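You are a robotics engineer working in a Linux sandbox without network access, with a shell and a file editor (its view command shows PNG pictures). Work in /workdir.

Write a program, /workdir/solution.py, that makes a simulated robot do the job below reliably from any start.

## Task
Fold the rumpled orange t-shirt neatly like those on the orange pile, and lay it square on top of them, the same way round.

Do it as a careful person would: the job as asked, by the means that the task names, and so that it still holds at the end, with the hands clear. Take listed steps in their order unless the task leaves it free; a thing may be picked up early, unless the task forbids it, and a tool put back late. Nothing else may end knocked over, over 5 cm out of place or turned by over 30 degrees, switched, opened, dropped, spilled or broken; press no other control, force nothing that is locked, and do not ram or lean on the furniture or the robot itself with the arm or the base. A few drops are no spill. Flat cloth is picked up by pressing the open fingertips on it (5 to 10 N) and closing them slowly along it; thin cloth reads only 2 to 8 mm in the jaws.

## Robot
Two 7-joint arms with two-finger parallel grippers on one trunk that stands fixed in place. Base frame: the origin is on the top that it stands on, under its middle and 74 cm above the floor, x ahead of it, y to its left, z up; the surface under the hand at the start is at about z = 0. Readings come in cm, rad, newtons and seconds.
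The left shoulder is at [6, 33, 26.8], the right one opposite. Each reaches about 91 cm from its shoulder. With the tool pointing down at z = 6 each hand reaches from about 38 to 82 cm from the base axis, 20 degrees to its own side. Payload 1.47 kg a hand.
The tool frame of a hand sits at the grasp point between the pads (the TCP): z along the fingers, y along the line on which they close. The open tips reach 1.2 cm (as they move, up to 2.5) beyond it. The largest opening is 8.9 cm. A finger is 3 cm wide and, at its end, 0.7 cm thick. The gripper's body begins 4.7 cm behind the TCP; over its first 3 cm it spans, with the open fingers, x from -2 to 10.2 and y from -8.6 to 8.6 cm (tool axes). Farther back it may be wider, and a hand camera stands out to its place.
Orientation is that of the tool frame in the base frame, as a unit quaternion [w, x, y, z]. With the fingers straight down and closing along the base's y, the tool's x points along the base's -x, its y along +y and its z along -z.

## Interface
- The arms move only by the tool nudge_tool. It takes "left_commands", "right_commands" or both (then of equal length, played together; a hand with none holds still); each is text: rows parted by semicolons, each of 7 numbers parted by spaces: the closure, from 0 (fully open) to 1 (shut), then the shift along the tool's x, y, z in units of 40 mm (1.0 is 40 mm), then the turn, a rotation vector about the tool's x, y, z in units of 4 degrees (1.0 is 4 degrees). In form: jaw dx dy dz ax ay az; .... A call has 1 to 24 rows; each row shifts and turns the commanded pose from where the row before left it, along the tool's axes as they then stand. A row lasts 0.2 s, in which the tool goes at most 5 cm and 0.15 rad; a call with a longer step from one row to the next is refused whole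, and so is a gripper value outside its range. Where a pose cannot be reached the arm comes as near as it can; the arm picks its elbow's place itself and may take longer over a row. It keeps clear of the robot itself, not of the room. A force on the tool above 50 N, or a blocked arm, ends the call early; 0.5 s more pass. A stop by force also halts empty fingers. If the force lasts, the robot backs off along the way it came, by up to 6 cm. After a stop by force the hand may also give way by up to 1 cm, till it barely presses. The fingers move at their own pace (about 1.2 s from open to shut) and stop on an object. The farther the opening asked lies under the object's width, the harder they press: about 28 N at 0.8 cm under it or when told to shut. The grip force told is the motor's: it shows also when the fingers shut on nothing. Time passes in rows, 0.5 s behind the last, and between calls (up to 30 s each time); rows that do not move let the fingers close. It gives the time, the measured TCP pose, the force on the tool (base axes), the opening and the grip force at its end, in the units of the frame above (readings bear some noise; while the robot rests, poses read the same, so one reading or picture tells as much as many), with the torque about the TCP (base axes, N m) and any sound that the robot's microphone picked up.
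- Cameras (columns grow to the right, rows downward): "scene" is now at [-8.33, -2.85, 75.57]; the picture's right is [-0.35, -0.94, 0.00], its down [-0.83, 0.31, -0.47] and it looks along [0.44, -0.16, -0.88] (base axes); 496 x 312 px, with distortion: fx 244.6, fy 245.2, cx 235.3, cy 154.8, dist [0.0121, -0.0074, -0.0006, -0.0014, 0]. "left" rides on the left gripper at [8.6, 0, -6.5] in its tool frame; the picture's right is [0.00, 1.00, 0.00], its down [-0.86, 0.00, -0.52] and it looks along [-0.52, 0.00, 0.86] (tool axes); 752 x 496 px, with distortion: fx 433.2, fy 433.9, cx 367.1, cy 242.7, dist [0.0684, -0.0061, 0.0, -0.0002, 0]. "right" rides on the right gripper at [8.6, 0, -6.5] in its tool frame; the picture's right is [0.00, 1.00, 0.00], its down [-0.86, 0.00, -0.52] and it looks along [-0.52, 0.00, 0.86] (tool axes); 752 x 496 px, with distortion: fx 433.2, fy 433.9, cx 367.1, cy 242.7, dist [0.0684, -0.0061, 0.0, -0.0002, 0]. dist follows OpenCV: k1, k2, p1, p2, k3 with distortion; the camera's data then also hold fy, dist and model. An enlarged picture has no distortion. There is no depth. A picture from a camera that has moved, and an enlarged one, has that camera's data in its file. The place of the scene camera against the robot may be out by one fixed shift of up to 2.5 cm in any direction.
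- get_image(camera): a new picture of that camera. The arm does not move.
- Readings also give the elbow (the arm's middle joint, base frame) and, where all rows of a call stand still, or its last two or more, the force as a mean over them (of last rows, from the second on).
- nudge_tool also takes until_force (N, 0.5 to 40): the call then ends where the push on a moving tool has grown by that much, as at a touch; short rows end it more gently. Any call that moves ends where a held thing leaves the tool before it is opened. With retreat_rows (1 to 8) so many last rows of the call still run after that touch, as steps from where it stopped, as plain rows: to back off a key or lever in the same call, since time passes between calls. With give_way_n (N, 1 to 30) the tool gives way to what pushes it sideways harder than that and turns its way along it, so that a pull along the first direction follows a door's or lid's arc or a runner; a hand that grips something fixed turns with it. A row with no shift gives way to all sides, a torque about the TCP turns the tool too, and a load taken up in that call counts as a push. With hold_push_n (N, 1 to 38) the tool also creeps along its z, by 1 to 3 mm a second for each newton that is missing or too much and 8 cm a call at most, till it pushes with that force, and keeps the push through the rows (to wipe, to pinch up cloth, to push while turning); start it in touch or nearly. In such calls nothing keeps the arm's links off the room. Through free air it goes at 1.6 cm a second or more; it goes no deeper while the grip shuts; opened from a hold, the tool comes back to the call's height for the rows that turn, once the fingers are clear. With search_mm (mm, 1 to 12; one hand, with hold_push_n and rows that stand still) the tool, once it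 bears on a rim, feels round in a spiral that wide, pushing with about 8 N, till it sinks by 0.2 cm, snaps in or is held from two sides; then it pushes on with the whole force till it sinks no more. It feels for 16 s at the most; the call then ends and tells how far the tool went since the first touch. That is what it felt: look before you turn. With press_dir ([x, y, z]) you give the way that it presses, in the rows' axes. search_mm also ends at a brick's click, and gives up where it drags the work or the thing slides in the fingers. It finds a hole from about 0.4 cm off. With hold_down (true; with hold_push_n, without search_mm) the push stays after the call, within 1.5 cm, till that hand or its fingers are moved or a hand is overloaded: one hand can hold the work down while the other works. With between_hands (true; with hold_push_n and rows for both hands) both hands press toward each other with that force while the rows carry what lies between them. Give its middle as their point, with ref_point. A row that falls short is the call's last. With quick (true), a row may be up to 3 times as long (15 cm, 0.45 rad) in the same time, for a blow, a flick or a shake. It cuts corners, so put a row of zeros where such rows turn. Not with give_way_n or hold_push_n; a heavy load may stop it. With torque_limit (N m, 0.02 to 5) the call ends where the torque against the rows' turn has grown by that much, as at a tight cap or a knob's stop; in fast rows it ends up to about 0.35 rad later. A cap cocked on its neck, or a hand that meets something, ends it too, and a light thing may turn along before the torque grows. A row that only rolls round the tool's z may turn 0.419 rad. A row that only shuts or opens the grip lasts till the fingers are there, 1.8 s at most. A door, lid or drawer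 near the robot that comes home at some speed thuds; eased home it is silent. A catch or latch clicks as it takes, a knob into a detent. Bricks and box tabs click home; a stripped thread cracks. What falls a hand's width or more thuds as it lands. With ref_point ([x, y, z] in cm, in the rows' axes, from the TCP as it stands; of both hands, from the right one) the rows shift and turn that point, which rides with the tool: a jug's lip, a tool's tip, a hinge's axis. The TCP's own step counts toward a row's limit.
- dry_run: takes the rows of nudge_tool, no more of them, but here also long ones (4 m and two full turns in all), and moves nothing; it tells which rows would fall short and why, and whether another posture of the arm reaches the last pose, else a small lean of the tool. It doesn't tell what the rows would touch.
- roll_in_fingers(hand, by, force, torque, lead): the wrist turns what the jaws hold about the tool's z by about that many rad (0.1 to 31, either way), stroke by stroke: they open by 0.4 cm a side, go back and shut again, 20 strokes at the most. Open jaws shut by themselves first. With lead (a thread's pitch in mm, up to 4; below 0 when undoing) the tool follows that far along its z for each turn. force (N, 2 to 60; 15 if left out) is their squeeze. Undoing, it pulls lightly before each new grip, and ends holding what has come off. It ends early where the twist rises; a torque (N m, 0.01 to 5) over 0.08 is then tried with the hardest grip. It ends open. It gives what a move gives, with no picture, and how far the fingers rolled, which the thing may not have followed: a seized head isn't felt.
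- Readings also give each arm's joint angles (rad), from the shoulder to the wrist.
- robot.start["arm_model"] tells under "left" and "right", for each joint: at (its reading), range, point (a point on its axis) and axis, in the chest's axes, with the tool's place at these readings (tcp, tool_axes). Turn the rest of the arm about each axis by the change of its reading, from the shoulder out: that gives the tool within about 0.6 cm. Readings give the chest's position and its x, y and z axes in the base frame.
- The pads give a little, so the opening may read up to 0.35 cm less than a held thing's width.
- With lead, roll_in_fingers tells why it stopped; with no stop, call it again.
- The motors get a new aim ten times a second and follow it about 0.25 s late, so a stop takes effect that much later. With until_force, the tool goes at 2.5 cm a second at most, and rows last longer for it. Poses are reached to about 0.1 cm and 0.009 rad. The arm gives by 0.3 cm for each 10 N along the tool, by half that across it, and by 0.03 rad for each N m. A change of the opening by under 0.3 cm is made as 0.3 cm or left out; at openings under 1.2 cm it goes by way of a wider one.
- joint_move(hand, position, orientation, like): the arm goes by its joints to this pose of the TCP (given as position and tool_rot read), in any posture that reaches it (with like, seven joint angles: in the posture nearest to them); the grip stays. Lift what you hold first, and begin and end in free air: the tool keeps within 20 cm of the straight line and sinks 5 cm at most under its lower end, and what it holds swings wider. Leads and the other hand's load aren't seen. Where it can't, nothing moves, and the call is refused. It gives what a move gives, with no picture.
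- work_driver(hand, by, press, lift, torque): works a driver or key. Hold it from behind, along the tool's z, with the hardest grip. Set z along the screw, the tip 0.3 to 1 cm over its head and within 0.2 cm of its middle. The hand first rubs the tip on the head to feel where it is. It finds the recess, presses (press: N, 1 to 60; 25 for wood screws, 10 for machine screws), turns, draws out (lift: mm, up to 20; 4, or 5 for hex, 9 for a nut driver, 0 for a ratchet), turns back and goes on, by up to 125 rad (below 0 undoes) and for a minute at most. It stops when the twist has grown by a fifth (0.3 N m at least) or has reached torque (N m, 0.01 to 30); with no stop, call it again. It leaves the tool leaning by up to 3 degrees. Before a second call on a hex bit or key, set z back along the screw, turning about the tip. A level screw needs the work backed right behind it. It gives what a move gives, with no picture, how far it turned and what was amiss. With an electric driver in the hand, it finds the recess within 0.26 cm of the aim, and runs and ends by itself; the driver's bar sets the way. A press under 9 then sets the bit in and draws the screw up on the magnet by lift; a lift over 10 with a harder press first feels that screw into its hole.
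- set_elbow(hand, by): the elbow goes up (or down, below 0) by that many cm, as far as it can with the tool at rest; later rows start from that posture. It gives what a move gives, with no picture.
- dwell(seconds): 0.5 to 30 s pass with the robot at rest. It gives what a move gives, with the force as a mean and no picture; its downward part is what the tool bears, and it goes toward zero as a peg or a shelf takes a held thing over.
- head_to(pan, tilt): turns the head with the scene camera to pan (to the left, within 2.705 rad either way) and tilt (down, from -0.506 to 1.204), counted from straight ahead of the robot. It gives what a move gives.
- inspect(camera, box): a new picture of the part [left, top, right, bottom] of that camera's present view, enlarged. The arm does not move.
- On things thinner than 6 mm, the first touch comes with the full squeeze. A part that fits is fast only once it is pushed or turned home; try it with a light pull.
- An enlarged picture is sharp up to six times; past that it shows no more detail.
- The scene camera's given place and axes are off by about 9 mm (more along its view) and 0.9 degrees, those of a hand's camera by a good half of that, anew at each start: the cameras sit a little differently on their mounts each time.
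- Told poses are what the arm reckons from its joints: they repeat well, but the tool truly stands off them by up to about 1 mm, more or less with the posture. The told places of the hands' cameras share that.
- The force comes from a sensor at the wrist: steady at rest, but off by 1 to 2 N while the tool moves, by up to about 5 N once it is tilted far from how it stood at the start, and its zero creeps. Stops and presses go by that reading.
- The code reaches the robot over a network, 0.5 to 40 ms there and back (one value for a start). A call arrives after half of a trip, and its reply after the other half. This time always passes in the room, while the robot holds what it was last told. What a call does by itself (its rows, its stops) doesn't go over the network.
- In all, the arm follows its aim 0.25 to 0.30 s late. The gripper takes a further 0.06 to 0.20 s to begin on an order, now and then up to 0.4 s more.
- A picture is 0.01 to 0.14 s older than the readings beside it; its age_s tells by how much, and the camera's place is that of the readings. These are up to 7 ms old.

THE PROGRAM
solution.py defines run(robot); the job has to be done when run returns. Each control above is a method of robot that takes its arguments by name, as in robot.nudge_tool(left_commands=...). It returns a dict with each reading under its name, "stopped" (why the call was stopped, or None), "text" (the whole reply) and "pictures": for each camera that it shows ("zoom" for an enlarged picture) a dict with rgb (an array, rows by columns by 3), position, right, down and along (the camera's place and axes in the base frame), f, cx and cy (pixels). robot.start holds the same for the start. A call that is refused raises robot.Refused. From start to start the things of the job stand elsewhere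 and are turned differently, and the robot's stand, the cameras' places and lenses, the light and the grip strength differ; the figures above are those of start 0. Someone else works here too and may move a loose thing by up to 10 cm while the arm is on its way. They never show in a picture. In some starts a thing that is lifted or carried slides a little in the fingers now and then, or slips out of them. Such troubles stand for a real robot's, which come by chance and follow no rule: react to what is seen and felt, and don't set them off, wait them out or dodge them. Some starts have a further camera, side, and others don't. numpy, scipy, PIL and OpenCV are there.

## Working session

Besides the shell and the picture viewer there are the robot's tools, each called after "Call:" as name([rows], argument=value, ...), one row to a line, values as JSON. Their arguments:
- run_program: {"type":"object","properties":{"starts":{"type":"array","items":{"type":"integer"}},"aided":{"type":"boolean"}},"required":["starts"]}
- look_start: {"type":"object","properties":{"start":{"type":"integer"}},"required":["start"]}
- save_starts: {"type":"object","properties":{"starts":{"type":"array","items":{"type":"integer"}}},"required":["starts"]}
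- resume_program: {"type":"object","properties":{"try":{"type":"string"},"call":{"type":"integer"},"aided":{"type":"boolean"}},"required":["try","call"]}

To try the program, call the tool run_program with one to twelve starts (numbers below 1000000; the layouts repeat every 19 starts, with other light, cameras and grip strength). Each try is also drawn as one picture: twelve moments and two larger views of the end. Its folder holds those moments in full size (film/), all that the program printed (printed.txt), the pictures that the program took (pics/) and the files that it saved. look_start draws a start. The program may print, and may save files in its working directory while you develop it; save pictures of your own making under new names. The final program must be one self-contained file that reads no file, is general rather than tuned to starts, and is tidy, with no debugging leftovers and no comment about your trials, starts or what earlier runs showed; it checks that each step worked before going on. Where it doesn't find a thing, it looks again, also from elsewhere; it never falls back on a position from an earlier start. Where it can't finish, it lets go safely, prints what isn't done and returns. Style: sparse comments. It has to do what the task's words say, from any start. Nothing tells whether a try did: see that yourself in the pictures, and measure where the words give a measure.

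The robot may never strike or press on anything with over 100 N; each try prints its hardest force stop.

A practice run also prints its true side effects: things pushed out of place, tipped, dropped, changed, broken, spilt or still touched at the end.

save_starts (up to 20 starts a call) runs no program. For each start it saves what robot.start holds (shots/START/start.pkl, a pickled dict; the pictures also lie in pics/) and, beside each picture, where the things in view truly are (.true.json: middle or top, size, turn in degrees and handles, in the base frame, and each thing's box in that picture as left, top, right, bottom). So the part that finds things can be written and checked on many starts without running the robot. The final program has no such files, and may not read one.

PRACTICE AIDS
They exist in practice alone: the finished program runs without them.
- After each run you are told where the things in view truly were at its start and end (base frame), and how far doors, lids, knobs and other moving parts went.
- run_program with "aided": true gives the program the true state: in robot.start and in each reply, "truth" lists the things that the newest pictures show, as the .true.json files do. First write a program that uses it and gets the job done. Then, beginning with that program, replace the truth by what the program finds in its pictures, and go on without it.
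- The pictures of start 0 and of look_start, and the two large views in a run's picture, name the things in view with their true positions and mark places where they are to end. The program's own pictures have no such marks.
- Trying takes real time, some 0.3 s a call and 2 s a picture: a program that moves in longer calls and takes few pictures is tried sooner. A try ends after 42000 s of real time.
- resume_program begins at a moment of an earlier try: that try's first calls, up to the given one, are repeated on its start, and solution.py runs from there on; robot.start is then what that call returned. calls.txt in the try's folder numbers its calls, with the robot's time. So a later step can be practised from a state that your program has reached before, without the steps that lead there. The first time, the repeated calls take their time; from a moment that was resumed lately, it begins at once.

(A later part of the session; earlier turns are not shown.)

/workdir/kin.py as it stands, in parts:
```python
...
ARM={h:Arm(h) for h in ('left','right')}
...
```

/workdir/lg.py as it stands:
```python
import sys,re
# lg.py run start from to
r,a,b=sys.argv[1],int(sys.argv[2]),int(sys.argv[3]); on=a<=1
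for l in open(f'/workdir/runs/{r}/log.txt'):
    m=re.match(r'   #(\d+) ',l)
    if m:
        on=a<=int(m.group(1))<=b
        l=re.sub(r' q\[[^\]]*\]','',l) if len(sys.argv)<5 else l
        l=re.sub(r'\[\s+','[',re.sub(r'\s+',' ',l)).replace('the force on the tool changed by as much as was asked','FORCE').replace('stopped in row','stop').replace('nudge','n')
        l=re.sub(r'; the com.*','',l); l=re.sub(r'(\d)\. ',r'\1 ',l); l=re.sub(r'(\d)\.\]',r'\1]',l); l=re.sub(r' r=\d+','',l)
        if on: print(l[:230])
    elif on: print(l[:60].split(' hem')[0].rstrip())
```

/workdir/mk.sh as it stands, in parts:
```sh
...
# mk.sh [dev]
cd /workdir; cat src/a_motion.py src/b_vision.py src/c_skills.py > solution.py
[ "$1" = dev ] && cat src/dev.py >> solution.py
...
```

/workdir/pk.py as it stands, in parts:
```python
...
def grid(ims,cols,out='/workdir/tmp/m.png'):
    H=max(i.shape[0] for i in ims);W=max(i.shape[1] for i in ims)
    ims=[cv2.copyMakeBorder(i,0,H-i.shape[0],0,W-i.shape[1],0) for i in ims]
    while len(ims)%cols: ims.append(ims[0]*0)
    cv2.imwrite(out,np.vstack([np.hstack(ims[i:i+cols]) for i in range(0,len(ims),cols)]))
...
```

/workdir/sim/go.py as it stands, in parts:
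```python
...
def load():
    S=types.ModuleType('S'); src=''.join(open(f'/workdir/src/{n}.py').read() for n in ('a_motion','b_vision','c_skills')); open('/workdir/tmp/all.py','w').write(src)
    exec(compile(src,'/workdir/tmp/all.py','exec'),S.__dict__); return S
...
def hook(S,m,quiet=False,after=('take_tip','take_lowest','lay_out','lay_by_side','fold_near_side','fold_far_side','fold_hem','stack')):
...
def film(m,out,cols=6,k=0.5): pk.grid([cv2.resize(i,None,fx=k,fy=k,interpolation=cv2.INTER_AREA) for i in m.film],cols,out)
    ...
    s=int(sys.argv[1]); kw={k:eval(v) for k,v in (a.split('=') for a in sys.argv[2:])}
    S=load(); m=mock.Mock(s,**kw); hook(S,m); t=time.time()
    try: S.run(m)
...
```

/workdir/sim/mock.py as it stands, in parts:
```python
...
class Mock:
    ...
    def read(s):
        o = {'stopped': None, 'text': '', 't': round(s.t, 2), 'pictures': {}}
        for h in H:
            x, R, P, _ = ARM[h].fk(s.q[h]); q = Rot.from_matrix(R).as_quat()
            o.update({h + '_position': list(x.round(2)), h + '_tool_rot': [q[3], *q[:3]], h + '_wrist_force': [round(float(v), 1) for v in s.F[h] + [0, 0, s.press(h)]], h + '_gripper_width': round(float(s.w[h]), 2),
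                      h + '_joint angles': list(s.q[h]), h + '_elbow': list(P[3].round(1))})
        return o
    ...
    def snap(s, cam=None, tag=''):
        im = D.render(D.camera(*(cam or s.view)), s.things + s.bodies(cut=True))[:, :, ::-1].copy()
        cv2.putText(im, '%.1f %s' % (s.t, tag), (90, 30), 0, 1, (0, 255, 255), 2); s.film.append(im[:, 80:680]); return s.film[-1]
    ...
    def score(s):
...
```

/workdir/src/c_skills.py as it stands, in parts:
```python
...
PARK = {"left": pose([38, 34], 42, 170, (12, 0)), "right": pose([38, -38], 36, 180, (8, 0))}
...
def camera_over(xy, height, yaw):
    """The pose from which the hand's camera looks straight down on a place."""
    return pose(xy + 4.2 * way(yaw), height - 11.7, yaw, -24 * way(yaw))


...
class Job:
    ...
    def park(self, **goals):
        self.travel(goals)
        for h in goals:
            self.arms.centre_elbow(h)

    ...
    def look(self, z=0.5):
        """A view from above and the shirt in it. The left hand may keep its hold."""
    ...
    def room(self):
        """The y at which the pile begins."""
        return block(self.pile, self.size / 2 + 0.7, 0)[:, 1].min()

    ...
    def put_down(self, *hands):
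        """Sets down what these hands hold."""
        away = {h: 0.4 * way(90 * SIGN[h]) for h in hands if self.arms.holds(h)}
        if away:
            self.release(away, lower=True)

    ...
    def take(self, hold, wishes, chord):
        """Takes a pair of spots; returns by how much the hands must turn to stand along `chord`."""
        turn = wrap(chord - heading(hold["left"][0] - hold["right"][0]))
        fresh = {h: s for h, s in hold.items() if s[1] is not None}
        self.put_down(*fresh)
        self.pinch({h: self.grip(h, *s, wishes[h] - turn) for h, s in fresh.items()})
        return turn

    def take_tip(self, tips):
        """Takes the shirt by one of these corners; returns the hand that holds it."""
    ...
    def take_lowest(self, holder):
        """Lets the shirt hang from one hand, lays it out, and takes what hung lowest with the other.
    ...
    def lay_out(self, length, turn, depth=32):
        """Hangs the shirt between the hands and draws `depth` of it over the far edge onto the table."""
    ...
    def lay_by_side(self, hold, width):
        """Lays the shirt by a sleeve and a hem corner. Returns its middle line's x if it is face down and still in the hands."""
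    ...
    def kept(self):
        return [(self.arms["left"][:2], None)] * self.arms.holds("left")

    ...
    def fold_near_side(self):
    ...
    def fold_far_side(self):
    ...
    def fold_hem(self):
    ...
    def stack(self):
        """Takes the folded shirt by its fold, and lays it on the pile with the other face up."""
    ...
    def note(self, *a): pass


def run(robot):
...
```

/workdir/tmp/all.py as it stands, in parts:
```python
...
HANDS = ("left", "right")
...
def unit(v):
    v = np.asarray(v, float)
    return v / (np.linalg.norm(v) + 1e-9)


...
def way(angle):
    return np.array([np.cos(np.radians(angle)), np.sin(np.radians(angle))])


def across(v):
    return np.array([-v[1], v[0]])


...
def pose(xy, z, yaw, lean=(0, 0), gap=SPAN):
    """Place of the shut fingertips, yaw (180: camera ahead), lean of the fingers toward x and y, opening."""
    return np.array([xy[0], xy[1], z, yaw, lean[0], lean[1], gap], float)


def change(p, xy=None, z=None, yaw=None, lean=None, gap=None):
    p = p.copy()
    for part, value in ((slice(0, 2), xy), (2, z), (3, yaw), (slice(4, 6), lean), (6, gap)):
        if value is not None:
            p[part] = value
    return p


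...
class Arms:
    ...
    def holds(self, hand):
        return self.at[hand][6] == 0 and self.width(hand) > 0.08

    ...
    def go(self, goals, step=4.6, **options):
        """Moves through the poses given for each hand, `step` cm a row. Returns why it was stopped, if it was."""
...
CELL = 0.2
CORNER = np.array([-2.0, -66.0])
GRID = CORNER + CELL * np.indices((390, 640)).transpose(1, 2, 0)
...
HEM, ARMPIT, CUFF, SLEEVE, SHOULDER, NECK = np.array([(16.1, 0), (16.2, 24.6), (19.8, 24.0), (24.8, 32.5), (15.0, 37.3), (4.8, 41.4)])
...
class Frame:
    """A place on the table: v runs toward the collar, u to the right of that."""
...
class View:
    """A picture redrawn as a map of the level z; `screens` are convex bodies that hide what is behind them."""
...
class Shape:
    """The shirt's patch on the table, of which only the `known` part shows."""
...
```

```bash
cd /workdir; cat tmp/a.txt; cd sim; cat > x2.py <<'E'
"""second half from a flat face-up shirt"""
import sys,go,mock,numpy as np
s=int(sys.argv[1]); kw={k:eval(v) for k,v in (a.split('=') for a in sys.argv[2:])}
S=go.load(); E=mock.EDGE.get(s%19,62.5); x=min(33,E-27); m=mock.Mock(s,flat=([x,-40 if E<55 else -37],0,1),err=0,**kw); go.hook(S,m)
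S.mounting_errors=lambda shots:{h:np.zeros(6) for h in S.HANDS}
try: S.run(m)
finally:
    m.snap(go.TOP,'end'); go.film(m,f'/workdir/tmp/f{s}.png'); print('RESULT',s,m.score(),m.t)
E
sed -i "s/    S=load(); m=mock.Mock(s,\*\*kw); hook(S,m)/    S=load(); S.mounting_errors=lambda shots:{h:np.zeros(6) for h in S.HANDS}; m=mock.Mock(s,err=0,**kw); hook(S,m)/" go.py
(timeout 500 python3 x2.py 14 > ../tmp/a.txt 2>&1 &); time timeout 500 python3 x2.py 4; sleep 8; cat ../tmp/a.txt
```

```text
1 survey 0.0 [29.9, 30.6] 118.0 [ 0. -0.] -0.0 [19.4 23.4] 6.2 18
2 survey 0.0 [35.3, 20.6] 107.0 [ 0.  -0.1] -0.0 [19.4 23.4] 6.1 16
3 survey 0.0 [26.8, 16.4] 92.0 [-0.  -0.1] 0.0 [19.4 23.4] 6.1 16
5 survey 0.0 [29.8, 32.1] 87.0 [-0.  -0.2] 0.0 [19.7 23.4] 6.1 16
6 survey 0.0 [41.6, 32.7] 88.0 [0. 0.] -0.0 [19.5 23.4] 5.9 18
7 survey 0.0 [35.1, 19.3] 77.0 [ 0.  -0.1] 0.0 [19.4 23.5] 6.0 16
8 survey 0.0 [37.0, 38.8] 106.0 [ 0. -0.] -0.1 [19.4 23.5] 6.2 16
9 survey 0.0 [32.5, 28.2] 105.0 [-0.   0.1] -0.0 [19.6 23.4] 6.1 16
t=17 fold_near_side FAIL - - x0
RESULT 4 {'ok': False, 'edges': [-21.6, -61.0, 4.1, -35.0], 'size': [48.7, 44.9], 'neck': [-7.4, -29.3], 'over': 0, 'fill': 0.56, 'top': -5.8} 17.399999999999718
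t=17 fold_near_side FAIL - - x0
RESULT 14 {'ok': False, 'edges': [-19.2, -50.4, 6.7, -26.4], 'size': [48.8, 42.9], 'neck': [-7.3, -20.1], 'over': 0, 'fill': 0.66, 'top': -4.0} 17.399999999999718
Traceback (most recent call last):
  File "/workdir/sim/x2.py", line 6, in <module>
    try: S.run(m)
         ~~~~~^^^
  File "/workdir/tmp/all.py", line 967, in run
    steps[step]()
    ~~~~~~~~~~~^^
  File "/workdir/sim/go.py", line 20, in g
    try: r=f(self,*a,**k); return r
           ~^^^^^^^^^^^^^
  File "/workdir/tmp/all.py", line 867, in fold_near_side
    arms, middle = self.arms, self.spread()
                              ~~~~~~~~~~~^^
  File "/workdir/tmp/all.py", line 843, in spread
    side, pair = self.side_hold(view, shape, hem, sleeves), self.sleeve_hold(shape, sleeves)
                                                            ~~~~~~~~~~~~~~~~^^^^^^^^^^^^^^^^
  File "/workdir/tmp/all.py", line 818, in sleeve_hold
    for tip in self.kept() + shape.tips():
               ~~~~~~~~~^^
  File "/workdir/tmp/all.py", line 797, in kept
    return [(self.arms["left"][:2], None)] * self.arms.holds("left")
           ~~~~~~~~~~~~~~~~~~~~~~~~~~~~~~~~^~~~~~~~~~~~~~~~~~~~~~~~~
TypeError: can't multiply sequence by non-int of type 'numpy.bool'Traceback (most recent call last):
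  File "/workdir/sim/x2.py", line 6, in <module>
    try: S.run(m)
         ~~~~~^^^
  File "/workdir/tmp/all.py", line 967, in run
    steps[step]()
    ~~~~~~~~~~~^^
  File "/workdir/sim/go.py", line 20, in g
    try: r=f(self,*a,**k); return r
           ~^^^^^^^^^^^^^
  File "/workdir/tmp/all.py", line 867, in fold_near_side
    arms, middle = self.arms, self.spread()
                              ~~~~~~~~~~~^^
  File "/workdir/tmp/all.py", line 843, in spread
    side, pair = self.side_hold(view, shape, hem, sleeves), self.sleeve_hold(shape, sleeves)
                 ~~~~~~~~~~~~~~^^^^^^^^^^^^^^^^^^^^^^^^^^^
  File "/workdir/tmp/all.py", line 807, in side_hold
    for held in self.kept() if hem else []:
                ~~~~~~~~~^^
  File "/workdir/tmp/all.py", line 797, in kept
    return [(self.arms["left"][:2], None)] * self.arms.holds("left")
           ~~~~~~~~~~~~~~~~~~~~~~~~~~~~~~~~^~~~~~~~~~~~~~~~~~~~~~~~~
TypeError: can't multiply sequence by non-int of type 'numpy.bool'

real	0m4.251s
user	0m3.995s
sys	0m0.189s
```

```bash
cd /workdir; python3 - <<'E'
s=open('src/c_skills.py').read()
s=s.replace('''return [(self.arms["left"][:2], None)] * self.arms.holds("left")''','''return [(self.arms["left"][:2], None)] if self.arms.holds("left") else []''')
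open('src/c_skills.py','w').write(s)
E
cd sim; (timeout 500 python3 x2.py 14 > ../tmp/a.txt 2>&1 &); time timeout 500 python3 x2.py 4; sleep 8; cat ../tmp/a.txt
```

```text
  t=17 seen hem [ 1 -1] -> side
t=23 take 15.86 (24,32 w0.34) (15,2 w0.34) x0
t=30 lay_by_side 35.0 (24,32 w0.34) (15,2 w0.34) x25
t=34 fold_near_side - - x57
  t=37 near fold [ 32.9 -29.6] 86.41 0.27 [-8.4 -9.4] -9.8 0.08 40.68
t=47 fold_far_side - - x248
   ! t=47.4 POST       left -0.2 [ 2.9  0.9 -1.9  2.6  0.7  0.8 -1.1] [30.  1. 16.] [-15.  24.  46.]
   ! t=48.0 SIGN             [ -4. -46.  52.] [ 39. -23.  34.] [ 0.8 -0.8 -0.3  2.4 -0.4  1.2  1.5]
  t=52 folded [35.  -9.7] 86.21 [21.6 40.3] 0.89
t=63 fold_hem - - x6201
  t=68 folded [34.7 -0.5] 86.7 [23.5 22.1] 0.84
   ! t=76.2 ARMS near         -1.7 20 20 [31. 14. 57.  5.] [38. 11. 54.  5.]
   ! t=78.9 POST       right -1.4 [ 1.5  0.9 -0.8  1.   0.5  0.8  3. ] [46. 35. 32.] [11. -9. 43.]
   ! t=78.9 SHORT    right 2.8 0.08 [45. 36. 32.] [ 1.7  1.5 -2.   1.   1.7  1.3  3. ]
   ! t=79.4 ARMS near         -3.1 16 22 [35. 31. 52.  5.] [33. 28. 47.  5.]
   ! t=81.1 SHORT    left 8.0 0.34 [47. 24. 32.] [-0.6  1.8  2.4  1.9 -1.4  2.7 -3. ]
   ! t=82.2 SHORT    right 1.3 0.00 [41. 37. 32.] [ 1.1  1.   0.7  0.6  1.6 -0.9  2.8]
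   ! t=82.6 ARMS near         -3.1 15 30 [42. 36. 37.  5.] [39. 34. 35.  2.]
   ! t=83.4 POST       right -0.8 [ 1.2  1.1  0.5  0.6  2.  -0.9  3. ] [38. 36. 23.] [13. -5. 35.]
   ! t=85.7 ARMS near         -8.8 4 22 [10. 27. 27.  6.] [ 8. 25. 26.  5.]
t=87 stack - - x6584
   ! t=87.0 POST       right -6.4 [ 1.5  1.2  0.6  0.5  1.9 -1.4  3. ] [19. 31. 18.] [ 5. -4. 32.]
RESULT 4 {'ok': False, 'edges': [0.6, -4.4, 0.0, -2.5], 'size': [22.4, 20.8], 'neck': [2.8, 1.1], 'over': 8, 'fill': 0.79, 'top': 3.1} 93.75999999999848
  t=17 seen  [1] -> side
t=23 take 6.78 (23,32 w0.34) (15,2 w0.34) x0
t=30 lay_by_side 29.0 (23,32 w0.34) (15,2 w0.34) x0
t=34 fold_near_side - - x50
  t=37 near fold [ 27.5 -36.3] 88.12 0.31 [-8.2 -8.1] -8.44 -0.18 40.38
   ! t=44.5 POST       left -0.1 [ 1.7  0.6 -0.8  2.2  0.3  0.3 -0.8] [43. -5.  4.] [ 6. 13. 49.]
t=47 fold_far_side - - x555
  t=50 folded [ 36.7 -16.6] 90.0 [23.4 39.6] 0.92
   ! t=52.3 ARMS near         0.9 30 26 [ 39. -32.  19.   2.] [ 35. -36.  22.   3.]
   ! t=55.8 ARMS near         0.7 30 26 [ 39. -32.   8.   2.] [ 35. -36.  10.   3.]
t=63 fold_hem - - x6306
t=65 stack FAIL - - x6525
  t=65 SETBACK the pile is not in view
  t=66 seen  [] -> tip
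t=73 take_tip left (10,17 spread w0.56) - x6662
t=78 take_lowest FAIL (10,17 spread w0.56) - x4415
t=78 fold_near_side FAIL (10,17 spread w0.56) - x4415
  t=78 SETBACK the shirt did not unfold
  t=83 seen  [] -> tip
t=89 take_tip FAIL - - x14819
t=89 fold_near_side FAIL - - x14819
  t=89 SETBACK a pinch took no cloth
  t=94 seen  [] -> tip
t=101 take_tip FAIL - - x14819
t=101 fold_near_side FAIL - - x14819
  t=101 SETBACK a pinch took no cloth
  t=106 seen  [] -> tip
t=113 take_tip right - (-4,38 spread w0.46) x14764
real	1m30.367s
user	1m26.526s
sys	0m2.537s
```

```bash
cd /workdir; pkill -f x2.py; python3 -c "
import cv2,pk
pk.grid([cv2.imread('tmp/f4.png'),cv2.imread('tmp/f14.png')[:248]],1)"
```

```text
(no output)
```

View /workdir/tmp/m.png

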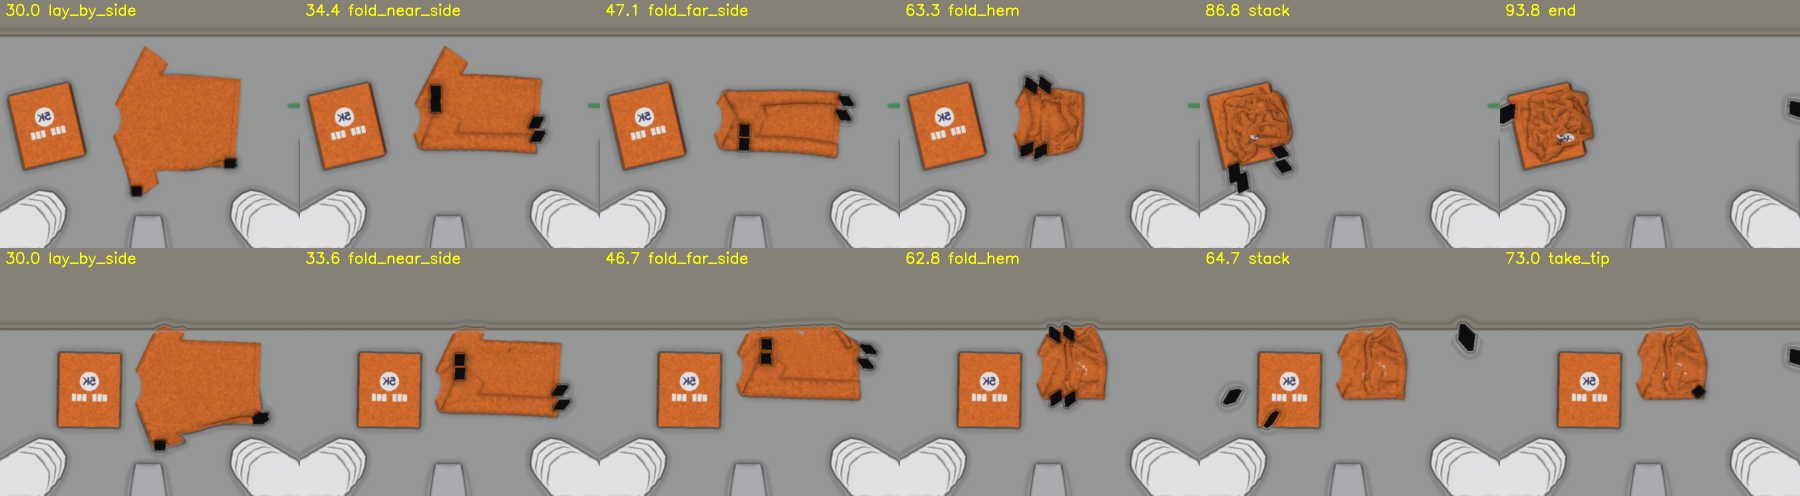

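```bash
cd /workdir; cat kin.py; head -c 1500 runs/009_start13/calls.txt; echo; ls runs/009_start13 | grep -v -E '^(s|v)[0-9]'; python3 lg.py 009_start13 156 182 q | sed 's/ F\[[^]]*\]//g'
```

```text
import numpy as np, pickle
from scipy.spatial.transform import Rotation as Rot
_m = pickle.load(open('/workdir/shots/1/start.pkl','rb'))['arm_model']
def rodr(a, t):
    K = np.array([[0,-a[2],a[1]],[a[2],0,-a[0]],[-a[1],a[0],0]])
    return np.eye(3)+np.sin(t)*K+(1-np.cos(t))*K@K
class Arm:
    def __init__(s, h):
        m=_m[h]; s.h=h
        s.at=np.array(m['at']); s.lo,s.hi=np.array(m['range']).T
        s.P=np.array(m['point'])+[0,0,26.8]; s.A=np.array(m['axis']); s.A/=np.linalg.norm(s.A,axis=1)[:,None]
        s.tcp=np.array(m['tcp'])+[0,0,26.8]; s.R=Rot.from_matrix(np.array(m['tool_axes']).T).as_matrix()
    def fk(s,q):
        R=np.eye(3);t=np.zeros(3);P=[];A=[]
        for i in range(7):
            P.append(R@s.P[i]+t);A.append(R@s.A[i])
            Ri=rodr(s.A[i],q[i]-s.at[i]); t=t+R@(s.P[i]-Ri@s.P[i]); R=R@Ri
        return R@s.tcp+t,R@s.R,np.array(P),np.array(A)
    def ik(s,q,p,R,it=25,null=0.0):
        q=np.array(q,float)
        for k in range(it):
            x,S,P,A=s.fk(q)
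            e=np.r_[(p-x)/30,Rot.from_matrix(R@S.T).as_rotvec()]
            if np.abs(e).max()<3e-4 and k>1: break
            J=np.vstack([np.cross(A,x-P).T/30,A.T])
            w=np.ones(7)
            for _ in range(2):
                Jw=J*w
                Ji=Jw.T@np.linalg.inv(Jw@Jw.T+1e-3*np.eye(6))
                dq=w*(Ji@e)
                if k<2:
                    g=np.zeros(7); g[2]=-q[2]*null
                    g+=0.3*(np.clip(s.lo+0.25-q,0,1)-np.clip(q-s.hi+0.25,0,1))
                    dq+=w*((np.eye(7)-Ji@Jw)@g)
                bad=(q+dq>s.hi-0.03)&(dq>0)|(q+dq<s.lo+0.03)&(dq<0)
                if not bad.any(): break
                w[bad]=0.01
            dq*=min(1,0.4/(np.abs(dq).max()+1e-9))
            q=np.clip(q+dq,s.lo+0.03,s.hi-0.03)
        x,S,_,_=s.fk(q)
        return q,np.linalg.norm(p-x),Rot.from_matrix(R@S.T).magnitude()
    def spheres(s,q,width=8.9):
        x,R,P,A=s.fk(q)
        out=[]
        def seg(a,b,r,n):
            for t in np.linspace(0,1,n): out.append([*(a+(b-a)*t),r])
        base=P[0]*[1,1,0]
        seg(base+[0,0,7],P[0],7,4)
        seg(P[0]-A[1]*7,P[0]+A[1]*7,6.5,2)
        seg(P[0],P[2],6.2,5)
        seg(P[3]-A[3]*5,P[3]+A[3]*5,6,2)
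        a5=A[4]*np.sign(A[4]@(P[4]-P[3]))
        seg(P[4]-a5*30,P[4],5.2,6)
        seg(P[4]-A[5]*4,P[4]+A[5]*4,5,2)
        seg(x-R[:,2]*25,x-R[:,2]*9,4.6,5)
        out.append([*(x+R@[7.5,0,-8]),3.3]); out.append([*(x+R@[4.5,0,-11]),3.0])
        for sg in (-1,1):
            out.append([*(x+R@[0,sg*(3+width*0.38),-5]),2.2]); out.append([*(x+R@[0,sg*(width/2+0.5),0]),1.2])
        return np.array(out)
ARM={h:Arm(h) for h in ('left','right')}
def gap(a,b):
    return (np.linalg.norm(a[:,None,:3]-b[None,:,:3],axis=2)-a[:,None,3]-b[None,:,3]).min()
if __name__=='__main__':
    np.set_printoptions(precision=2,suppress=True)
    for h,q in (('left',[0.164,0.508,-0.543,2.464,1.412,2.41,-2.932]),('right',[-1.536,-0.681,0.866,1.127,0.752,2.347,2.92])):
        x,R,P,A=ARM[h].fk(q); print(x)
    for h in ARM:
        x,R,P,A=ARM[h].fk(np.array([0,0,0,np.pi/2,0,np.pi/2,0])); print(x,R,P,A,sep='\n')
1 3.2 s nudge_tool
2 4.4 s joint_move
3 5.5 s joint_move
4 5.5 s get_image
5 5.6 s get_image
6 7.5 s nudge_tool
7 7.5 s get_image
8 10.6 s nudge_tool
9 10.6 s get_image
10 12.8 s nudge_tool
11 12.8 s get_image
12 15.0 s nudge_tool
13 15.1 s get_image
14 17.5 s nudge_tool
15 17.5 s get_image
16 19.9 s nudge_tool
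17 21.3 s nudge_tool
18 28.3 s nudge_tool
19 28.3 s inspect
20 31.1 s nudge_tool
21 31.1 s inspect
22 35.5 s nudge_tool
23 35.5 s inspect
24 35.5 s get_image
25 38.6 s nudge_tool
26 38.6 s inspect
27 39.9 s nudge_tool
28 39.9 s inspect
29 46.5 s nudge_tool
30 46.5 s inspect
31 48.9 s nudge_tool
32 48.9 s inspect
33 51.5 s nudge_tool
34 51.5 s inspect
35 53.1 s nudge_tool
36 56.2 s nudge_tool
37 56.2 s inspect
38 60.2 s nudge_tool
39 60.2 s inspect
40 60.2 s get_image
41 63.3 s nudge_tool
42 63.3 s inspect
43 64.7 s nudge_tool
44 64.7 s inspect
45 67.6 s nudge_tool
46 67.6 s inspect
47 70.2 s nudge_tool
48 70.2 s inspect
49 73.1 s nudge_tool
50 73.1 s inspect
51 74.7 s nudge_tool
52 77.6 s nudge_tool
53 77.6 s inspect
54 78.5 s joint_move
55 83.1 s nudge_tool
56 83.1 s inspect
57 83.1 s get_image
58 86.0 s nudge_tool
59 86.0 s inspect
60 87.4 s nudge_tool
61 87.4 s inspect
62 94.3 s nudge_tool
63 94.4 s inspect
64 96.9 s nudge_tool
65 96.9 s inspect
66 100.0 s nudge_tool
67 100.1 s inspect
68 103.6 s nudge_tool
69 103.7 s inspect
70 105.8 s nudge_tool
71 105.8 s inspect
72 108.7 s nudge_tool
73 108.8 s inspect
74 110.7 s joint_move
75 110.7 s get_image
76 113.5 s nudge_
calls.txt
film
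film.png
log.txt
pics
printed.txt
solution.py
 #156 n6 t=236.5 l[49.8 -24.9 2.8] w0.42 q[0.8 1.1 0.3] r[24.6 -39.4 10.8] w0.15 q[-0.4 -0.7 0.1] 
take_apex -> True t=236
 #158 n13 t=240.5 l[41.6 0 48.5] w0.42 q[0.4 0.1 0.4] r[41.7 -26 40 ] w0.15 q[0.5 -0.4 -0.2] 
 #160 n9 t=243.4 l[41.8 4.9 48.6] w0.34 q[0.4 0 0.3] r[41.8 -31 40 ] w0.15 q[0.5 -0.4 -0.3] stop 4 (right hand): FORCE
stretch -> 36.77 t=243
 #162 n15 t=247.9 l[35.5 3.3 8.1] w0.34 q[0.7 0 0.2] r[44.9 -27.6 6.3] w0.15 q[0.5 -0 -0.4] 
 #165 n4 t=249.4 l[12.9 3 3.2] w0.3 q[1.2 -0 0 ] r[21.6 -27.6 3.4] w0.15 q[0.6 -0.5 -0.3] 
lay_by_side -> True t=249
 #167 n10 t=252.8 l[38 3.1 3.2] w0.3 q[0.9 0.5 -0.2] r[29.2 -27.8 3.5] w0.15 q[0.7 -0 -0.5] 
 #169 n5 t=254.4 l[40.5 3.1 11.2] w3.65 q[0.8 0.4 -0.3] r[31.7 -27.8 11.5] w3.57 q[0.6 -0.2 -0.5] 
fold_near_side ->  t=254
 #171 n8 t=257.4 l[37.6 33.9 44.4] w8.89 q[0.5 -0.7 -0.3] r[40.3 -15.1 55.2] w8.89 q[0.4 -0.4 0.1] 
NOTE near fold [ 32.1 -25.3] 82.35 0.97 [ -8.6 -11.7] [0.  0
 #173 n10 t=260.9 l[61 3.9 4.9] w4.45 q[0.7 0.7 -0.3] r[48.6 -25.8 4.9] w4.45 q[0.1 0.2 0.1] 
 #174 n4 t=263.1 l[60.7 3.6 2.5] w4.45 q[0.7 0.8 -0.2] r[48.5 -25.9 2.7] w4.52 q[0.1 0.3 0.1] 
 #175 n2 t=264.1 l[60.8 3.7 2.3] w4.48 q[0.7 0.8 -0.2] r[48.4 -25.8 2.6] w4.56 q[0.1 0.3 0.1] 
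 #176 n6 t=271.1 l[58.5 3.8 2.4] w0.0 q[0.7 0.7 -0.2] r[46.5 -25.6 2.8] w0.34 q[0.1 0.2 0.1] 
fold_far_side -> FAIL t=271
NOTE SETBACK the left hand holds no cloth
 #178 n1 t=273.4 l[58.6 3.9 2 ] w8.89 q[0.7 0.7 -0.2] r[46 -25.6 2.1] w8.89 q[0.1 0.2 0.1] 
 #179 n9 t=276.0 l[37.5 34 44.4] w8.89 q[0.5 -0.7 -0.3] r[37.6 -38.1 38.4] w8.89 q[0.3 -0.7 -0.3] 
let_go ->  t=276
take_heap -> FAIL t=276
TIME UP
 #180 n5 t=277.7 l[31.5 28.6 35.8] w8.89 q[0.6 -0.9 -0.3] r[40 -15 55.3] w8.89 q[0.4 -0.4 0.2] 
TRUTH [{'name': 'orange t-shirt', 'centre': [37.3, -7.6, 0.6
 {'name': 'folded orange t-shirt', 'centre': [32.1, 26.1, 5.
 {'name': 'folded orange t-shirt', 'centre': [32.1, 27.3, 3.
 {'name': 'folded orange t-shirt', 'centre': [31.4, 26.6, 1.
```

```bash
cd /workdir; cat > src/reh.py <<'E'

# ---- rehearsal in the air (development only)
LIFT = [9.0]; FULL = False
def rehearse(robot):
    job = Job(robot); arms = job.arms
    job.survey(); job.note("survey", job.edge, job.pile.origin, job.pile.angle, job.size, job.top, job.mount)
    _rows, _measured = Arms.rows, Arms.measured
    def rows(self, hand, poses): return _rows(self, hand, [change(p, z=p[2] + LIFT[0] * np.clip((40 - p[2]) / 30, 0, 1)) for p in poses])
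    def measured(self, hand, gap, near=None):
        p = _measured(self, hand, gap, near); zs = np.arange(-5, 90, 0.5)
        return change(p, z=np.interp(p[2], zs + LIFT[0] * np.clip((40 - zs) / 30, 0, 1), zs))
    Arms.rows, Arms.measured = rows, measured
    Arms.holds = lambda self, h: bool(self.at[h][6] == 0)
    Arms.force = lambda self, h: np.array([0, 0, 7.0 * (self.at[h][2] < 1.9)])
    View.shows_print = lambda self, p: False
    E = job.edge; hem = np.clip(job.room() - 1.5 - NECK[1], -40, -28); fake = []
    def shape(poly):
        m = cv2.fillPoly(np.zeros(GRID.shape[:2], np.uint8), [np.round((np.array(poly) - CORNER)[:, ::-1] / CELL).astype(np.int32)], 1) > 0
        return Shape(m & (GRID[..., 0] < E + 0.3), GRID[..., 0] < E - 0.3)
    Job.shirt = lambda self, view: shape(fake[-1])
    mid = min(job.room() - 26.5, -12.5); near = np.clip(E - 34, 23, 28.5); far = min(near + 31, E - 3); wishes = {"left": 160, "right": 200}
    fake.append([(20, -10), (30, -10), (30, 0), (20, 0)])
    if FULL:
        job.look(); h = job.take_tip([(np.array([23.0, mid + 13]), way(135))])
        end = np.array([25, min(job.room() - 52, -39)]); b = unit(np.array([min(E - 9, 50), min(job.room() - 9, 6)]) - end)
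        fake.append([end, end + 43 * b, end + 20 * b + 5 * across(b)])
        job.lay_out(*job.take_lowest(h)); job.put_down("right"); job.look()
        pair = {"left": (np.array([far - 5, mid + 15]), way(80)), "right": (np.array([near, mid - 25]), way(-100))}
        job.lay_out(45, job.take(pair, wishes, 90)); job.put_down("right"); job.look()
        hold = {"left": job.kept()[0], "right": (np.array([far - 1.7, mid + 16]), way(90))}
    else:
        job.look(); hold = {"left": (np.array([near, mid + 25]), way(90)), "right": (np.array([far - 1.7, mid + 16]), way(90))}
    Job.spread = lambda self: self.lay_by_side(hold, 30)
    job.fold_near_side()
    xc = np.clip(E - 26, 29, 35); f = Frame((xc, hem), 90)
    fake.append(f([(-9.3, 0), HEM, ARMPIT, CUFF, SLEEVE, SHOULDER, NECK, (-4.8, 41.4), (-9.3, 39.5)])); job.fold_far_side()
    f = Frame((35.3, hem), 90)
    fake.append(f([(-9.4, 0), (9.4, 0), (9.4, 41), (-9.4, 41)])); job.fold_hem()
    fake.append(f([(-9.4, 18.5), (9.4, 18.5), (9.4, 41), (-9.4, 41)]))
    _sweep = Job.sweep
    def sweep(self, *a, **k):
        if "step" in k and LIFT[0]:
            arms.go({h: arms[h] for h in HANDS}); LIFT[0] = 1.5; arms.at = {h: arms.measured(h, 0, arms[h][3]) for h in HANDS}
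        _sweep(self, *a, **k)
    Job.sweep = sweep
    job.stack(); job.park(**PARK)
_run = rehearse
E
cat > sim/kmock.py <<'E'
"""kinematic rehearsal: kmock.py [full] starts"""
import sys,go,mock,numpy as np,cv2
from kin import ARM
class K(mock.Mock):
    def run(s,goal,T):
        s.t+=T
        for h in goal: s.pose[h]=list(goal[h]); s.aim[h]=list(goal[h])
        s.w=dict(s.wc)
    def press(s,h): return 0
    fast=False
    def picture(s,h):
        if s.fast and s.old: return s.old
        s.old=super().picture(h); return s.old
    old=None
def go_one(start,full=False,verbose=False,patch=None):
    S=go.load(); exec(open('/workdir/src/reh.py').read(),S.__dict__); S.LIFT[0]=0; S.FULL=full
    m=K(start,heap=0,err=0); S.mounting_errors=lambda shots:{h:np.zeros(6) for h in S.HANDS}
    def survey(j):
        j.edge=m.E; j.pile=S.Frame(m.pile['centre'][:2],m.pile['yaw']+90); j.size=np.array([18.4,22.3]); j.top=6.2; m.fast=True
        j.park(left=S.camera_over(j.pile.origin+[16,3],50,175),right=S.OVERHEAD)
    S.Job.survey=survey; S.Job.measure_pile=lambda j,v:None
    class V:
        def __init__(s,*a): pass
        def shows_print(s,p): return False
    S.View=V
    m.stage=''; note=m.note; m.note=lambda *a: note(*a,m.stage)
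    for n in 'take_tip take_lowest lay_out lay_by_side fold_near_side fold_far_side fold_hem stack'.split():
        def w(f,n):
            def g(*a,**k):
                b,m.stage=m.stage,n; r=f(*a,**k); m.stage=b; return r
            return g
        setattr(S.Job,n,w(getattr(S.Job,n),n))
    if verbose:
        nt=m.nudge_tool
        def nudge(**k):
            o=nt(**k); print(m.stage,'t=%.1f'%m.t,*[f"{h[0]}{np.array(o[h+'_position'])} q{np.array(o[h+'_joint angles'])}" for h in S.HANDS]); return o
        m.nudge_tool=nudge
    if patch: patch(S,m)
    print('==',start,m.E,m.pile['centre'][:2],m.pile['yaw']); S.rehearse(m); return m
if __name__=='__main__':
    a=sys.argv[1:]
    for s in [int(x) for x in a if x.isdigit()] or range(19): go_one(s,'full' in a,'v' in a)
E
cd sim; time timeout 550 python3 kmock.py v 4
```

```text
== 4 62.5 [33.6, 31.8] 103.0
 t=3.1 l[44.4 35.3 40.5] q[ 0.  -0.6 -0.1  2.2 -0.   1.1 -0.1] r[ 40.  -15.   55.2] q[ 0.4 -0.4  0.1  1.6 -0.2  1.6  0.5]
 t=4.2 l[37.5 34.  44.4] q[ 0.1 -0.6 -0.1  2.  -0.   1.5 -0.2] r[ 40.  -15.   55.2] q[ 0.4 -0.4  0.1  1.6 -0.2  1.6  0.5]
lay_by_side t=6.7 l[28.5 12.5  4.9] q[ 0.1 -0.2  0.7  2.8  0.3  0.5  0.5] r[57.8  3.5  4.9] q[ 0.5  0.8  0.2  1.5 -0.2  0.9  0.7]
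lay_by_side t=8.0 l[28.5 12.5  2.4] q[ 0.1 -0.1  0.7  2.8  0.1  0.4  0.6] r[57.8  3.5  2.4] q[ 0.5  0.8  0.2  1.5 -0.2  0.9  0.7]
lay_by_side t=9.5 l[28.5 10.3  2.5] q[ 0.1 -0.   0.7  2.8  0.1  0.4  0.7] r[57.8  1.3  2.5] q[ 0.4  0.8  0.2  1.5 -0.2  0.8  0.7]
lay_by_side t=12.8 l[62.1  4.  54.1] q[ 0.2  0.3  0.5  1.  -0.4  1.3 -0.9] r[ 62.7 -26.3  45.3] q[ 0.2  0.1 -0.1  1.4 -0.   1.3  1.7]
lay_by_side t=15.7 l[34.7  3.7 14.3] q[ 0.3 -0.2  0.5  2.6 -0.3  0.5 -0.4] r[ 38.8 -26.3   6.4] q[ 0.3 -0.2 -0.1  2.8 -0.1  0.4  1.8]
lay_by_side t=17.0 l[12.4  3.7  3.5] q[ 0.7 -0.   0.5  2.7  0.6  0.6 -0.8] r[ 21.3 -26.1   3.6] q[ 0.4 -0.5  0.   3.1  0.   0.8  2. ]
fold_near_side t=19.9 l[40.3  3.7  3.5] q[ 0.4  0.5  0.2  2.   0.2  1.1 -1.1] r[ 31.2 -26.3   3.5] q[ 0.3  0.  -0.1  2.6  0.1  0.9  1.7]
fold_near_side t=21.4 l[42.8  3.7 11.5] q[ 0.4  0.4  0.2  1.8  0.2  1.3 -1.1] r[ 33.7 -26.3  11.5] q[ 0.3 -0.1 -0.1  2.5  0.1  1.2  1.7]
fold_far_side t=23.5 l[37.5 34.  44.4] q[ 0.1 -0.6 -0.1  2.  -0.   1.5 -0.2] r[ 40.  -15.   55.2] q[ 0.7 -0.4 -0.   1.6 -0.2  1.6  0.6]
fold_far_side t=27.5 l[59.1  3.6  4.9] q[ 0.4  0.7  0.1  1.6 -0.1  0.8 -1. ] r[ 51.3 -26.4   4.9] q[ 0.   0.3  0.1  2.3 -0.1  0.6  1.8]
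fold_far_side t=28.8 l[59.1  3.6  2.4] q[ 0.4  0.7  0.1  1.6 -0.1  0.8 -1. ] r[ 51.3 -26.4   2.4] q[ 0.   0.3  0.1  2.3 -0.1  0.5  1.8]
fold_far_side t=30.3 l[56.9  3.6  2.5] q[ 0.4  0.7  0.1  1.7 -0.1  0.8 -1. ] r[ 49.1 -26.4   2.5] q[ 0.   0.3  0.1  2.4 -0.1  0.5  1.8]
fold_far_side t=33.2 l[31.2  3.8  3.9] q[ 0.7  0.1  0.2  2.6 -1.2  0.4  0.4] r[ 38.6 -26.3   3.9] q[-1.1 -0.2  1.3  3.  -0.5 -0.2  2.2]
fold_far_side t=34.8 l[28.7  3.8 11.9] q[ 0.8 -0.3  0.3  2.7 -0.6  0.5 -0. ] r[ 36.4 -26.2  12. ] q[ 0.3 -0.6 -0.1  3.  -0.4  0.4  2.1]
fold_hem t=36.9 l[37.5 34.  44.4] q[ 0.4 -0.7 -0.2  2.  -0.2  1.6 -0. ] r[ 40.  -15.   55.2] q[ 0.9 -0.4 -0.2  1.6 -0.3  1.6  0.7]
   ! t=40.2 ARMS near         0.8 25 26 [ 44. -26.  23.   5.] [ 35. -27.  22.   3.] fold_hem
fold_hem t=41.3 l[ 43.2 -27.4   5.5] q[ 0.8  1.   0.2  1.  -0.   1.1  1. ] r[ 27.8 -27.5   5.3] q[ 0.3 -0.5 -0.   3.1 -0.1  0.6  0.4]
fold_hem t=42.6 l[ 43.2 -27.4   3.1] q[ 0.8  1.1  0.2  1.  -0.   1.   1. ] r[ 27.8 -27.5   2.9] q[ 0.3 -0.3 -0.   3.1 -0.1  0.5  0.4]
fold_hem t=44.1 l[ 43.2 -25.2   2.9] q[ 0.8  1.   0.2  1.1 -0.   1.   1. ] r[ 27.7 -25.3   2.8] q[ 0.3 -0.3  0.   3.1 -0.1  0.4  0.5]
fold_hem t=47.4 l[43.3  6.1  4.8] q[ 0.1  0.3  0.4  2.3  0.6  0.7 -0.1] r[27.2  6.1  4.8] q[ 0.7  0.5  0.6  2.  -0.7  1.2  1.7]
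fold_hem t=48.9 l[43.3  8.6 12.8] q[ 0.   0.1  0.4  2.3  0.6  0.9 -0. ] r[27.2  8.6 12.8] q[ 0.7  0.5  0.6  1.8 -0.6  1.4  1.6]
stack t=50.8 l[29.9 34.4 40.7] q[-0.1 -0.7 -0.1  2.2  0.2  1.7 -0.7] r[ 41.  -26.   55.2] q[ 0.3 -0.5  0.   1.7 -0.1  1.6  0.2]
stack t=52.1 l[37.5 34.  44.4] q[-0.2 -0.7  0.1  2.   0.1  1.5 -0.3] r[ 40.  -15.   55.2] q[ 0.3 -0.4  0.2  1.6 -0.1  1.6  0.5]
stack t=56.3 l[ 27.2 -10.4   5.9] q[ 0.5  0.7  0.9  1.9 -0.9  1.3  1.8] r[ 43.4 -10.4   5.9] q[ 0.4  0.2  0.   2.3  0.6  0.8 -0.1]
stack t=57.6 l[ 27.2 -10.4   3.5] q[ 0.5  0.8  0.9  1.9 -0.9  1.3  1.8] r[ 43.4 -10.4   3.5] q[ 0.4  0.3  0.   2.3  0.6  0.7 -0.1]
stack t=59.1 l[27.1 -7.6  2.8] q[ 0.4  0.7  0.9  2.  -0.9  1.2  1.9] r[43.4 -7.6  2.8] q[ 0.4  0.3  0.   2.3  0.6  0.7 -0.1]
stack t=62.5 l[21.1 37.2 32.1] q[-1.3  1.9  2.7  2.3 -0.4  2.4  0.2] r[24.7 21.4 32.1] q[1.1 0.3 0.  1.4 0.3 1.4 2.4]
stack t=65.0 l[41.2 41.9  9.8] q[-1.5  1.9  1.9  2.  -1.2  2.2 -0.6] r[44.5 25.6  9.8] q[0.8 1.  0.  0.9 0.5 1.3 2. ]
stack t=66.5 l[43.7 42.4 17.8] q[-1.3  1.7  2.   1.8 -1.   2.2 -0.6] r[46.8 25.9 17.8] q[0.8 0.9 0.1 0.9 0.5 1.3 2. ]
 t=68.8 l[37.5 34.  44.4] q[-1.6  1.1  2.6  2.  -0.8  2.   0.7] r[ 37.7 -38.   38.4] q[ 0.4 -0.7 -0.4  2.2 -0.3  1.5  0.1]
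real	0m3.790s
user	0m3.540s
sys	0m0.232s
```

```bash
cd /workdir/sim; cat > k1.py <<'E'
import sys,kmock,numpy as np
def patch(S,m):
    c=m.check
    def check():
        if m.stage==sys.argv[2] and m.t>float(sys.argv[3]): print('%.1f'%m.t,*[f"{h[0]}{m.pose[h][0]} z{m.pose[h][1][:,2]*57} q{m.q[h]}" for h in S.HANDS])
        c()
    m.check=check
kmock.go_one(int(sys.argv[1]),patch=patch)
E
python3 k1.py 4 stack 59.2 | head -30; python3 -c "
import sys; sys.path.insert(0,'..')
from kin import *
print(ARM['left'].lo,ARM['left'].hi)"; cd ..; python3 kin.py | head -22
```

```text
== 4 62.5 [33.6, 31.8] 103.0
   ! t=40.2 ARMS near         0.8 25 26 [ 44. -26.  23.   5.] [ 35. -27.  22.   3.] fold_hem
59.3 l[27.2 -5.4  7.3] z[ 11.8  14.7 -53.8] q[ 0.2  0.5  1.1  2.1 -0.8  1.1  1.8] r[43.4 -5.4  7.3] z[-11.8  14.7 -53.8] q[0.5 0.3 0.  2.2 0.5 0.8 0.2]
59.5 l[27.2 -3.1 11.8] z[ 11.9   9.9 -54.9] q[-0.2  0.2  1.4  2.3 -0.6  1.   1.6] r[43.4 -3.1 11.8] z[-11.9   9.9 -54.9] q[ 0.6  0.2 -0.   2.1  0.3  0.9  0.4]
59.8 l[27.2 -0.8 16.4] z[ 12.    4.8 -55.5] q[-0.7  0.5  1.9  2.4 -0.8  1.1  1.7] r[43.4 -0.8 16.4] z[-11.9   5.  -55.5] q[0.6 0.2 0.  1.9 0.2 1.1 0.5]
60.0 l[27.2  1.3 21.2] z[ 12.1   3.2 -55.6] q[-0.9  0.6  2.2  2.4 -0.8  1.3  1.6] r[43.4  1.3 21.2] z[-11.9   3.4 -55.6] q[0.7 0.2 0.  1.8 0.2 1.3 0.6]
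60.2 l[27.2  3.3 26.1] z[ 11.9   1.7 -55.7] q[-1.   0.7  2.3  2.3 -0.8  1.4  1.6] r[43.4  3.3 26.1] z[-12.    1.6 -55.7] q[0.7 0.3 0.  1.6 0.2 1.4 0.7]
60.4 l[27.2  5.4 31. ] z[ 12.    0.  -55.7] q[-1.   0.8  2.4  2.3 -0.7  1.5  1.6] r[43.4  5.4 31. ] z[-12.1  -0.  -55.7] q[0.7 0.3 0.  1.3 0.1 1.6 0.7]
60.6 l[27.5 10.9 31.7] z[  7.7  -2.5 -56.4] q[-1.1  1.1  2.5  2.3 -0.7  1.7  1.3] r[42.4  7.6 31.7] z[-12.2   1.2 -55.7] q[0.7 0.4 0.  1.3 0.2 1.6 1. ]
60.8 l[27.8 16.4 32.5] z[  3.4  -5.  -56.7] q[-1.2  1.3  2.5  2.4 -0.7  1.8  1.1] r[41.5  9.8 32.4] z[-12.3   2.4 -55.6] q[0.8 0.4 0.  1.2 0.2 1.6 1.2]
61.0 l[28.1 21.9 33.2] z[ -0.9  -7.6 -56.5] q[-1.2  1.5  2.5  2.3 -0.7  2.   0.8] r[40.5 12.  33.2] z[-12.5   3.5 -55.5] q[ 0.8  0.4 -0.   1.2  0.2  1.6  1.5]
61.2 l[25.9 27.  32.8] z[ -8.6  -8.9 -55.6] q[-1.2  1.6  2.6  2.3 -0.6  2.1  0.6] r[35.2 15.1 32.8] z[-14.    5.1 -55. ] q[ 0.9  0.4 -0.   1.3  0.3  1.6  1.8]
61.4 l[23.6 32.1 32.4] z[-13.  -12.2 -54.1] q[-1.3  1.8  2.6  2.3 -0.5  2.3  0.4] r[30.  18.3 32.5] z[-15.5   6.7 -54.4] q[1.  0.3 0.  1.3 0.3 1.5 2.1]
61.6 l[21.1 37.2 32.1] z[-12.6 -15.1 -53.5] q[-1.3  1.9  2.7  2.3 -0.4  2.4  0.2] r[24.7 21.4 32.1] z[-16.9   8.4 -53.8] q[1.1 0.3 0.  1.4 0.3 1.4 2.4]
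61.8 l[21.1 37.2 32.1] z[-12.6 -15.1 -53.5] q[-1.3  1.9  2.7  2.3 -0.4  2.4  0.2] r[24.7 21.4 32.1] z[-16.9   8.4 -53.8] q[1.1 0.3 0.  1.4 0.3 1.4 2.4]
62.0 l[21.1 37.2 32.1] z[-12.6 -15.1 -53.5] q[-1.3  1.9  2.7  2.3 -0.4  2.4  0.2] r[24.7 21.4 32.1] z[-16.9   8.4 -53.8] q[1.1 0.3 0.  1.4 0.3 1.4 2.4]
62.7 l[21.3 37.3 29.6] z[-12.1 -15.  -53.6] q[-1.3  2.   2.7  2.4 -0.5  2.4  0.2] r[24.9 21.5 29.6] z[-17.    8.2 -53.8] q[1.1 0.3 0.  1.4 0.3 1.4 2.4]
62.9 l[21.5 37.3 27.1] z[-11.7 -14.9 -53.8] q[-1.6  2.   2.6  2.5 -0.5  2.3 -0. ] r[25.2 21.5 27.1] z[-16.9   8.3 -53.8] q[1.1 0.3 0.  1.5 0.3 1.3 2.4]
63.1 l[23.8 37.9 25.2] z[-12.9 -15.1 -53.4] q[-1.6  2.   2.5  2.4 -0.6  2.3 -0.1] r[27.4 22.1 25.2] z[-18.1   8.  -53.5] q[1.1 0.4 0.  1.4 0.4 1.3 2.3]
63.3 l[26.1 38.4 23.3] z[-13.8 -15.3 -53.1] q[-1.6  2.   2.4  2.4 -0.7  2.3 -0.2] r[29.7 22.6 23.3] z[-19.3   7.6 -53.1] q[1.  0.5 0.  1.4 0.4 1.3 2.3]
63.5 l[28.4 38.9 21.3] z[-15.  -15.6 -52.8] q[-1.6  2.   2.3  2.4 -0.8  2.3 -0.3] r[32.  23.1 21.3] z[-20.3   7.5 -52.7] q[1.  0.6 0.  1.3 0.4 1.4 2.2]
63.7 l[30.6 39.4 19.4] z[-16.1 -15.8 -52.3] q[-1.6  2.   2.2  2.3 -0.9  2.3 -0.3] r[34.3 23.6 19.4] z[-21.5   7.1 -52.3] q[1.  0.7 0.  1.2 0.4 1.4 2.2]
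63.9 l[33.2 40.  17.1] z[-18.6 -16.3 -51.4] q[-1.6  2.   2.1  2.3 -1.   2.3 -0.4] r[36.7 24.1 17.1] z[-22.2   9.4 -51.6] q[0.9 0.8 0.  1.1 0.4 1.4 2.2]
64.1 l[35.7 40.6 14.7] z[-20.8 -16.7 -50.4] q[-1.6  1.9  2.   2.2 -1.   2.3 -0.5] r[39.2 24.6 14.7] z[-22.9  11.6 -50.9] q[0.9 0.9 0.  1.1 0.5 1.4 2.1]
64.3 l[38.2 41.2 12.3] z[-23.2 -17.2 -49.1] q[-1.5  1.9  2.   2.1 -1.1  2.2 -0.5] r[41.7 25.  12.3] z[-23.7  13.7 -50. ] q[0.8 1.  0.  0.9 0.5 1.4 2.1]
64.5 l[41.2 41.9  9.8] z[-24.9 -17.5 -48.2] q[-1.5  1.9  1.9  2.  -1.2  2.2 -0.6] r[44.5 25.6  9.8] z[-22.5  17.3 -49.4] q[0.8 1.  0.  0.9 0.5 1.3 2. ]
65.2 l[41.2 41.9  9.8] z[-24.9 -17.5 -48.2] q[-1.5  1.9  1.9  2.  -1.2  2.2 -0.6] r[44.5 25.6  9.8] z[-22.5  17.3 -49.4] q[0.8 1.  0.  0.9 0.5 1.3 2. ]
65.4 l[42.7 42.2 10.4] z[-24.9 -17.5 -48.2] q[-1.4  1.8  1.9  1.9 -1.1  2.2 -0.6] r[45.9 25.8 10.4] z[-21.   19.5 -49.3] q[0.8 1.  0.  0.9 0.5 1.3 2. ]
65.6 l[43.7 42.4 12.8] z[-24.9 -17.5 -48.2] q[-1.4  1.8  1.9  1.8 -1.1  2.2 -0.6] r[46.9 26.  12.8] z[-19.7  21.4 -49. ] q[0.8 1.  0.1 0.9 0.5 1.3 2. ]
65.8 l[43.7 42.4 15.3] z[-24.9 -17.5 -48.2] q[-1.4  1.7  2.   1.8 -1.1  2.2 -0.6] r[46.8 25.9 15.3] z[-19.1  22.2 -48.9] q[0.8 1.  0.1 0.9 0.5 1.3 2. ]
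[-3.05433 -2.02458 -3.05433 -0.05236 -3.05433 -1.65806 -3.05433] [3.05433 2.05949 3.05433 3.15905 3.05433 3.10669 3.05433]
[38.04 20.1  25.93]
[ 37.98 -17.98  55.17]
[53.09 33.   39.17]
[[ 1.  0.  0.]
 [ 0. -1.  0.]
 [ 0. -0. -1.]]
[[ 6.   33.   26.8 ]
 [ 6.   33.   26.8 ]
 [ 6.   33.   56.11]
 [11.25 33.   56.1 ]
 [45.5  33.01 63.85]
 [45.5  33.01 63.85]
 [53.1  33.   54.15]]
[[ 0.  0. -1.]
 [-0.  1.  0.]
 [-0.  0. -1.]
 [-0.  1.  0.]
 [-1. -0.  0.]
 [-0.  1.  0.]
 [ 0. -0.  1.]]
[ 53.1  -33.    39.17]
[[ 1.  0.  0.]
```

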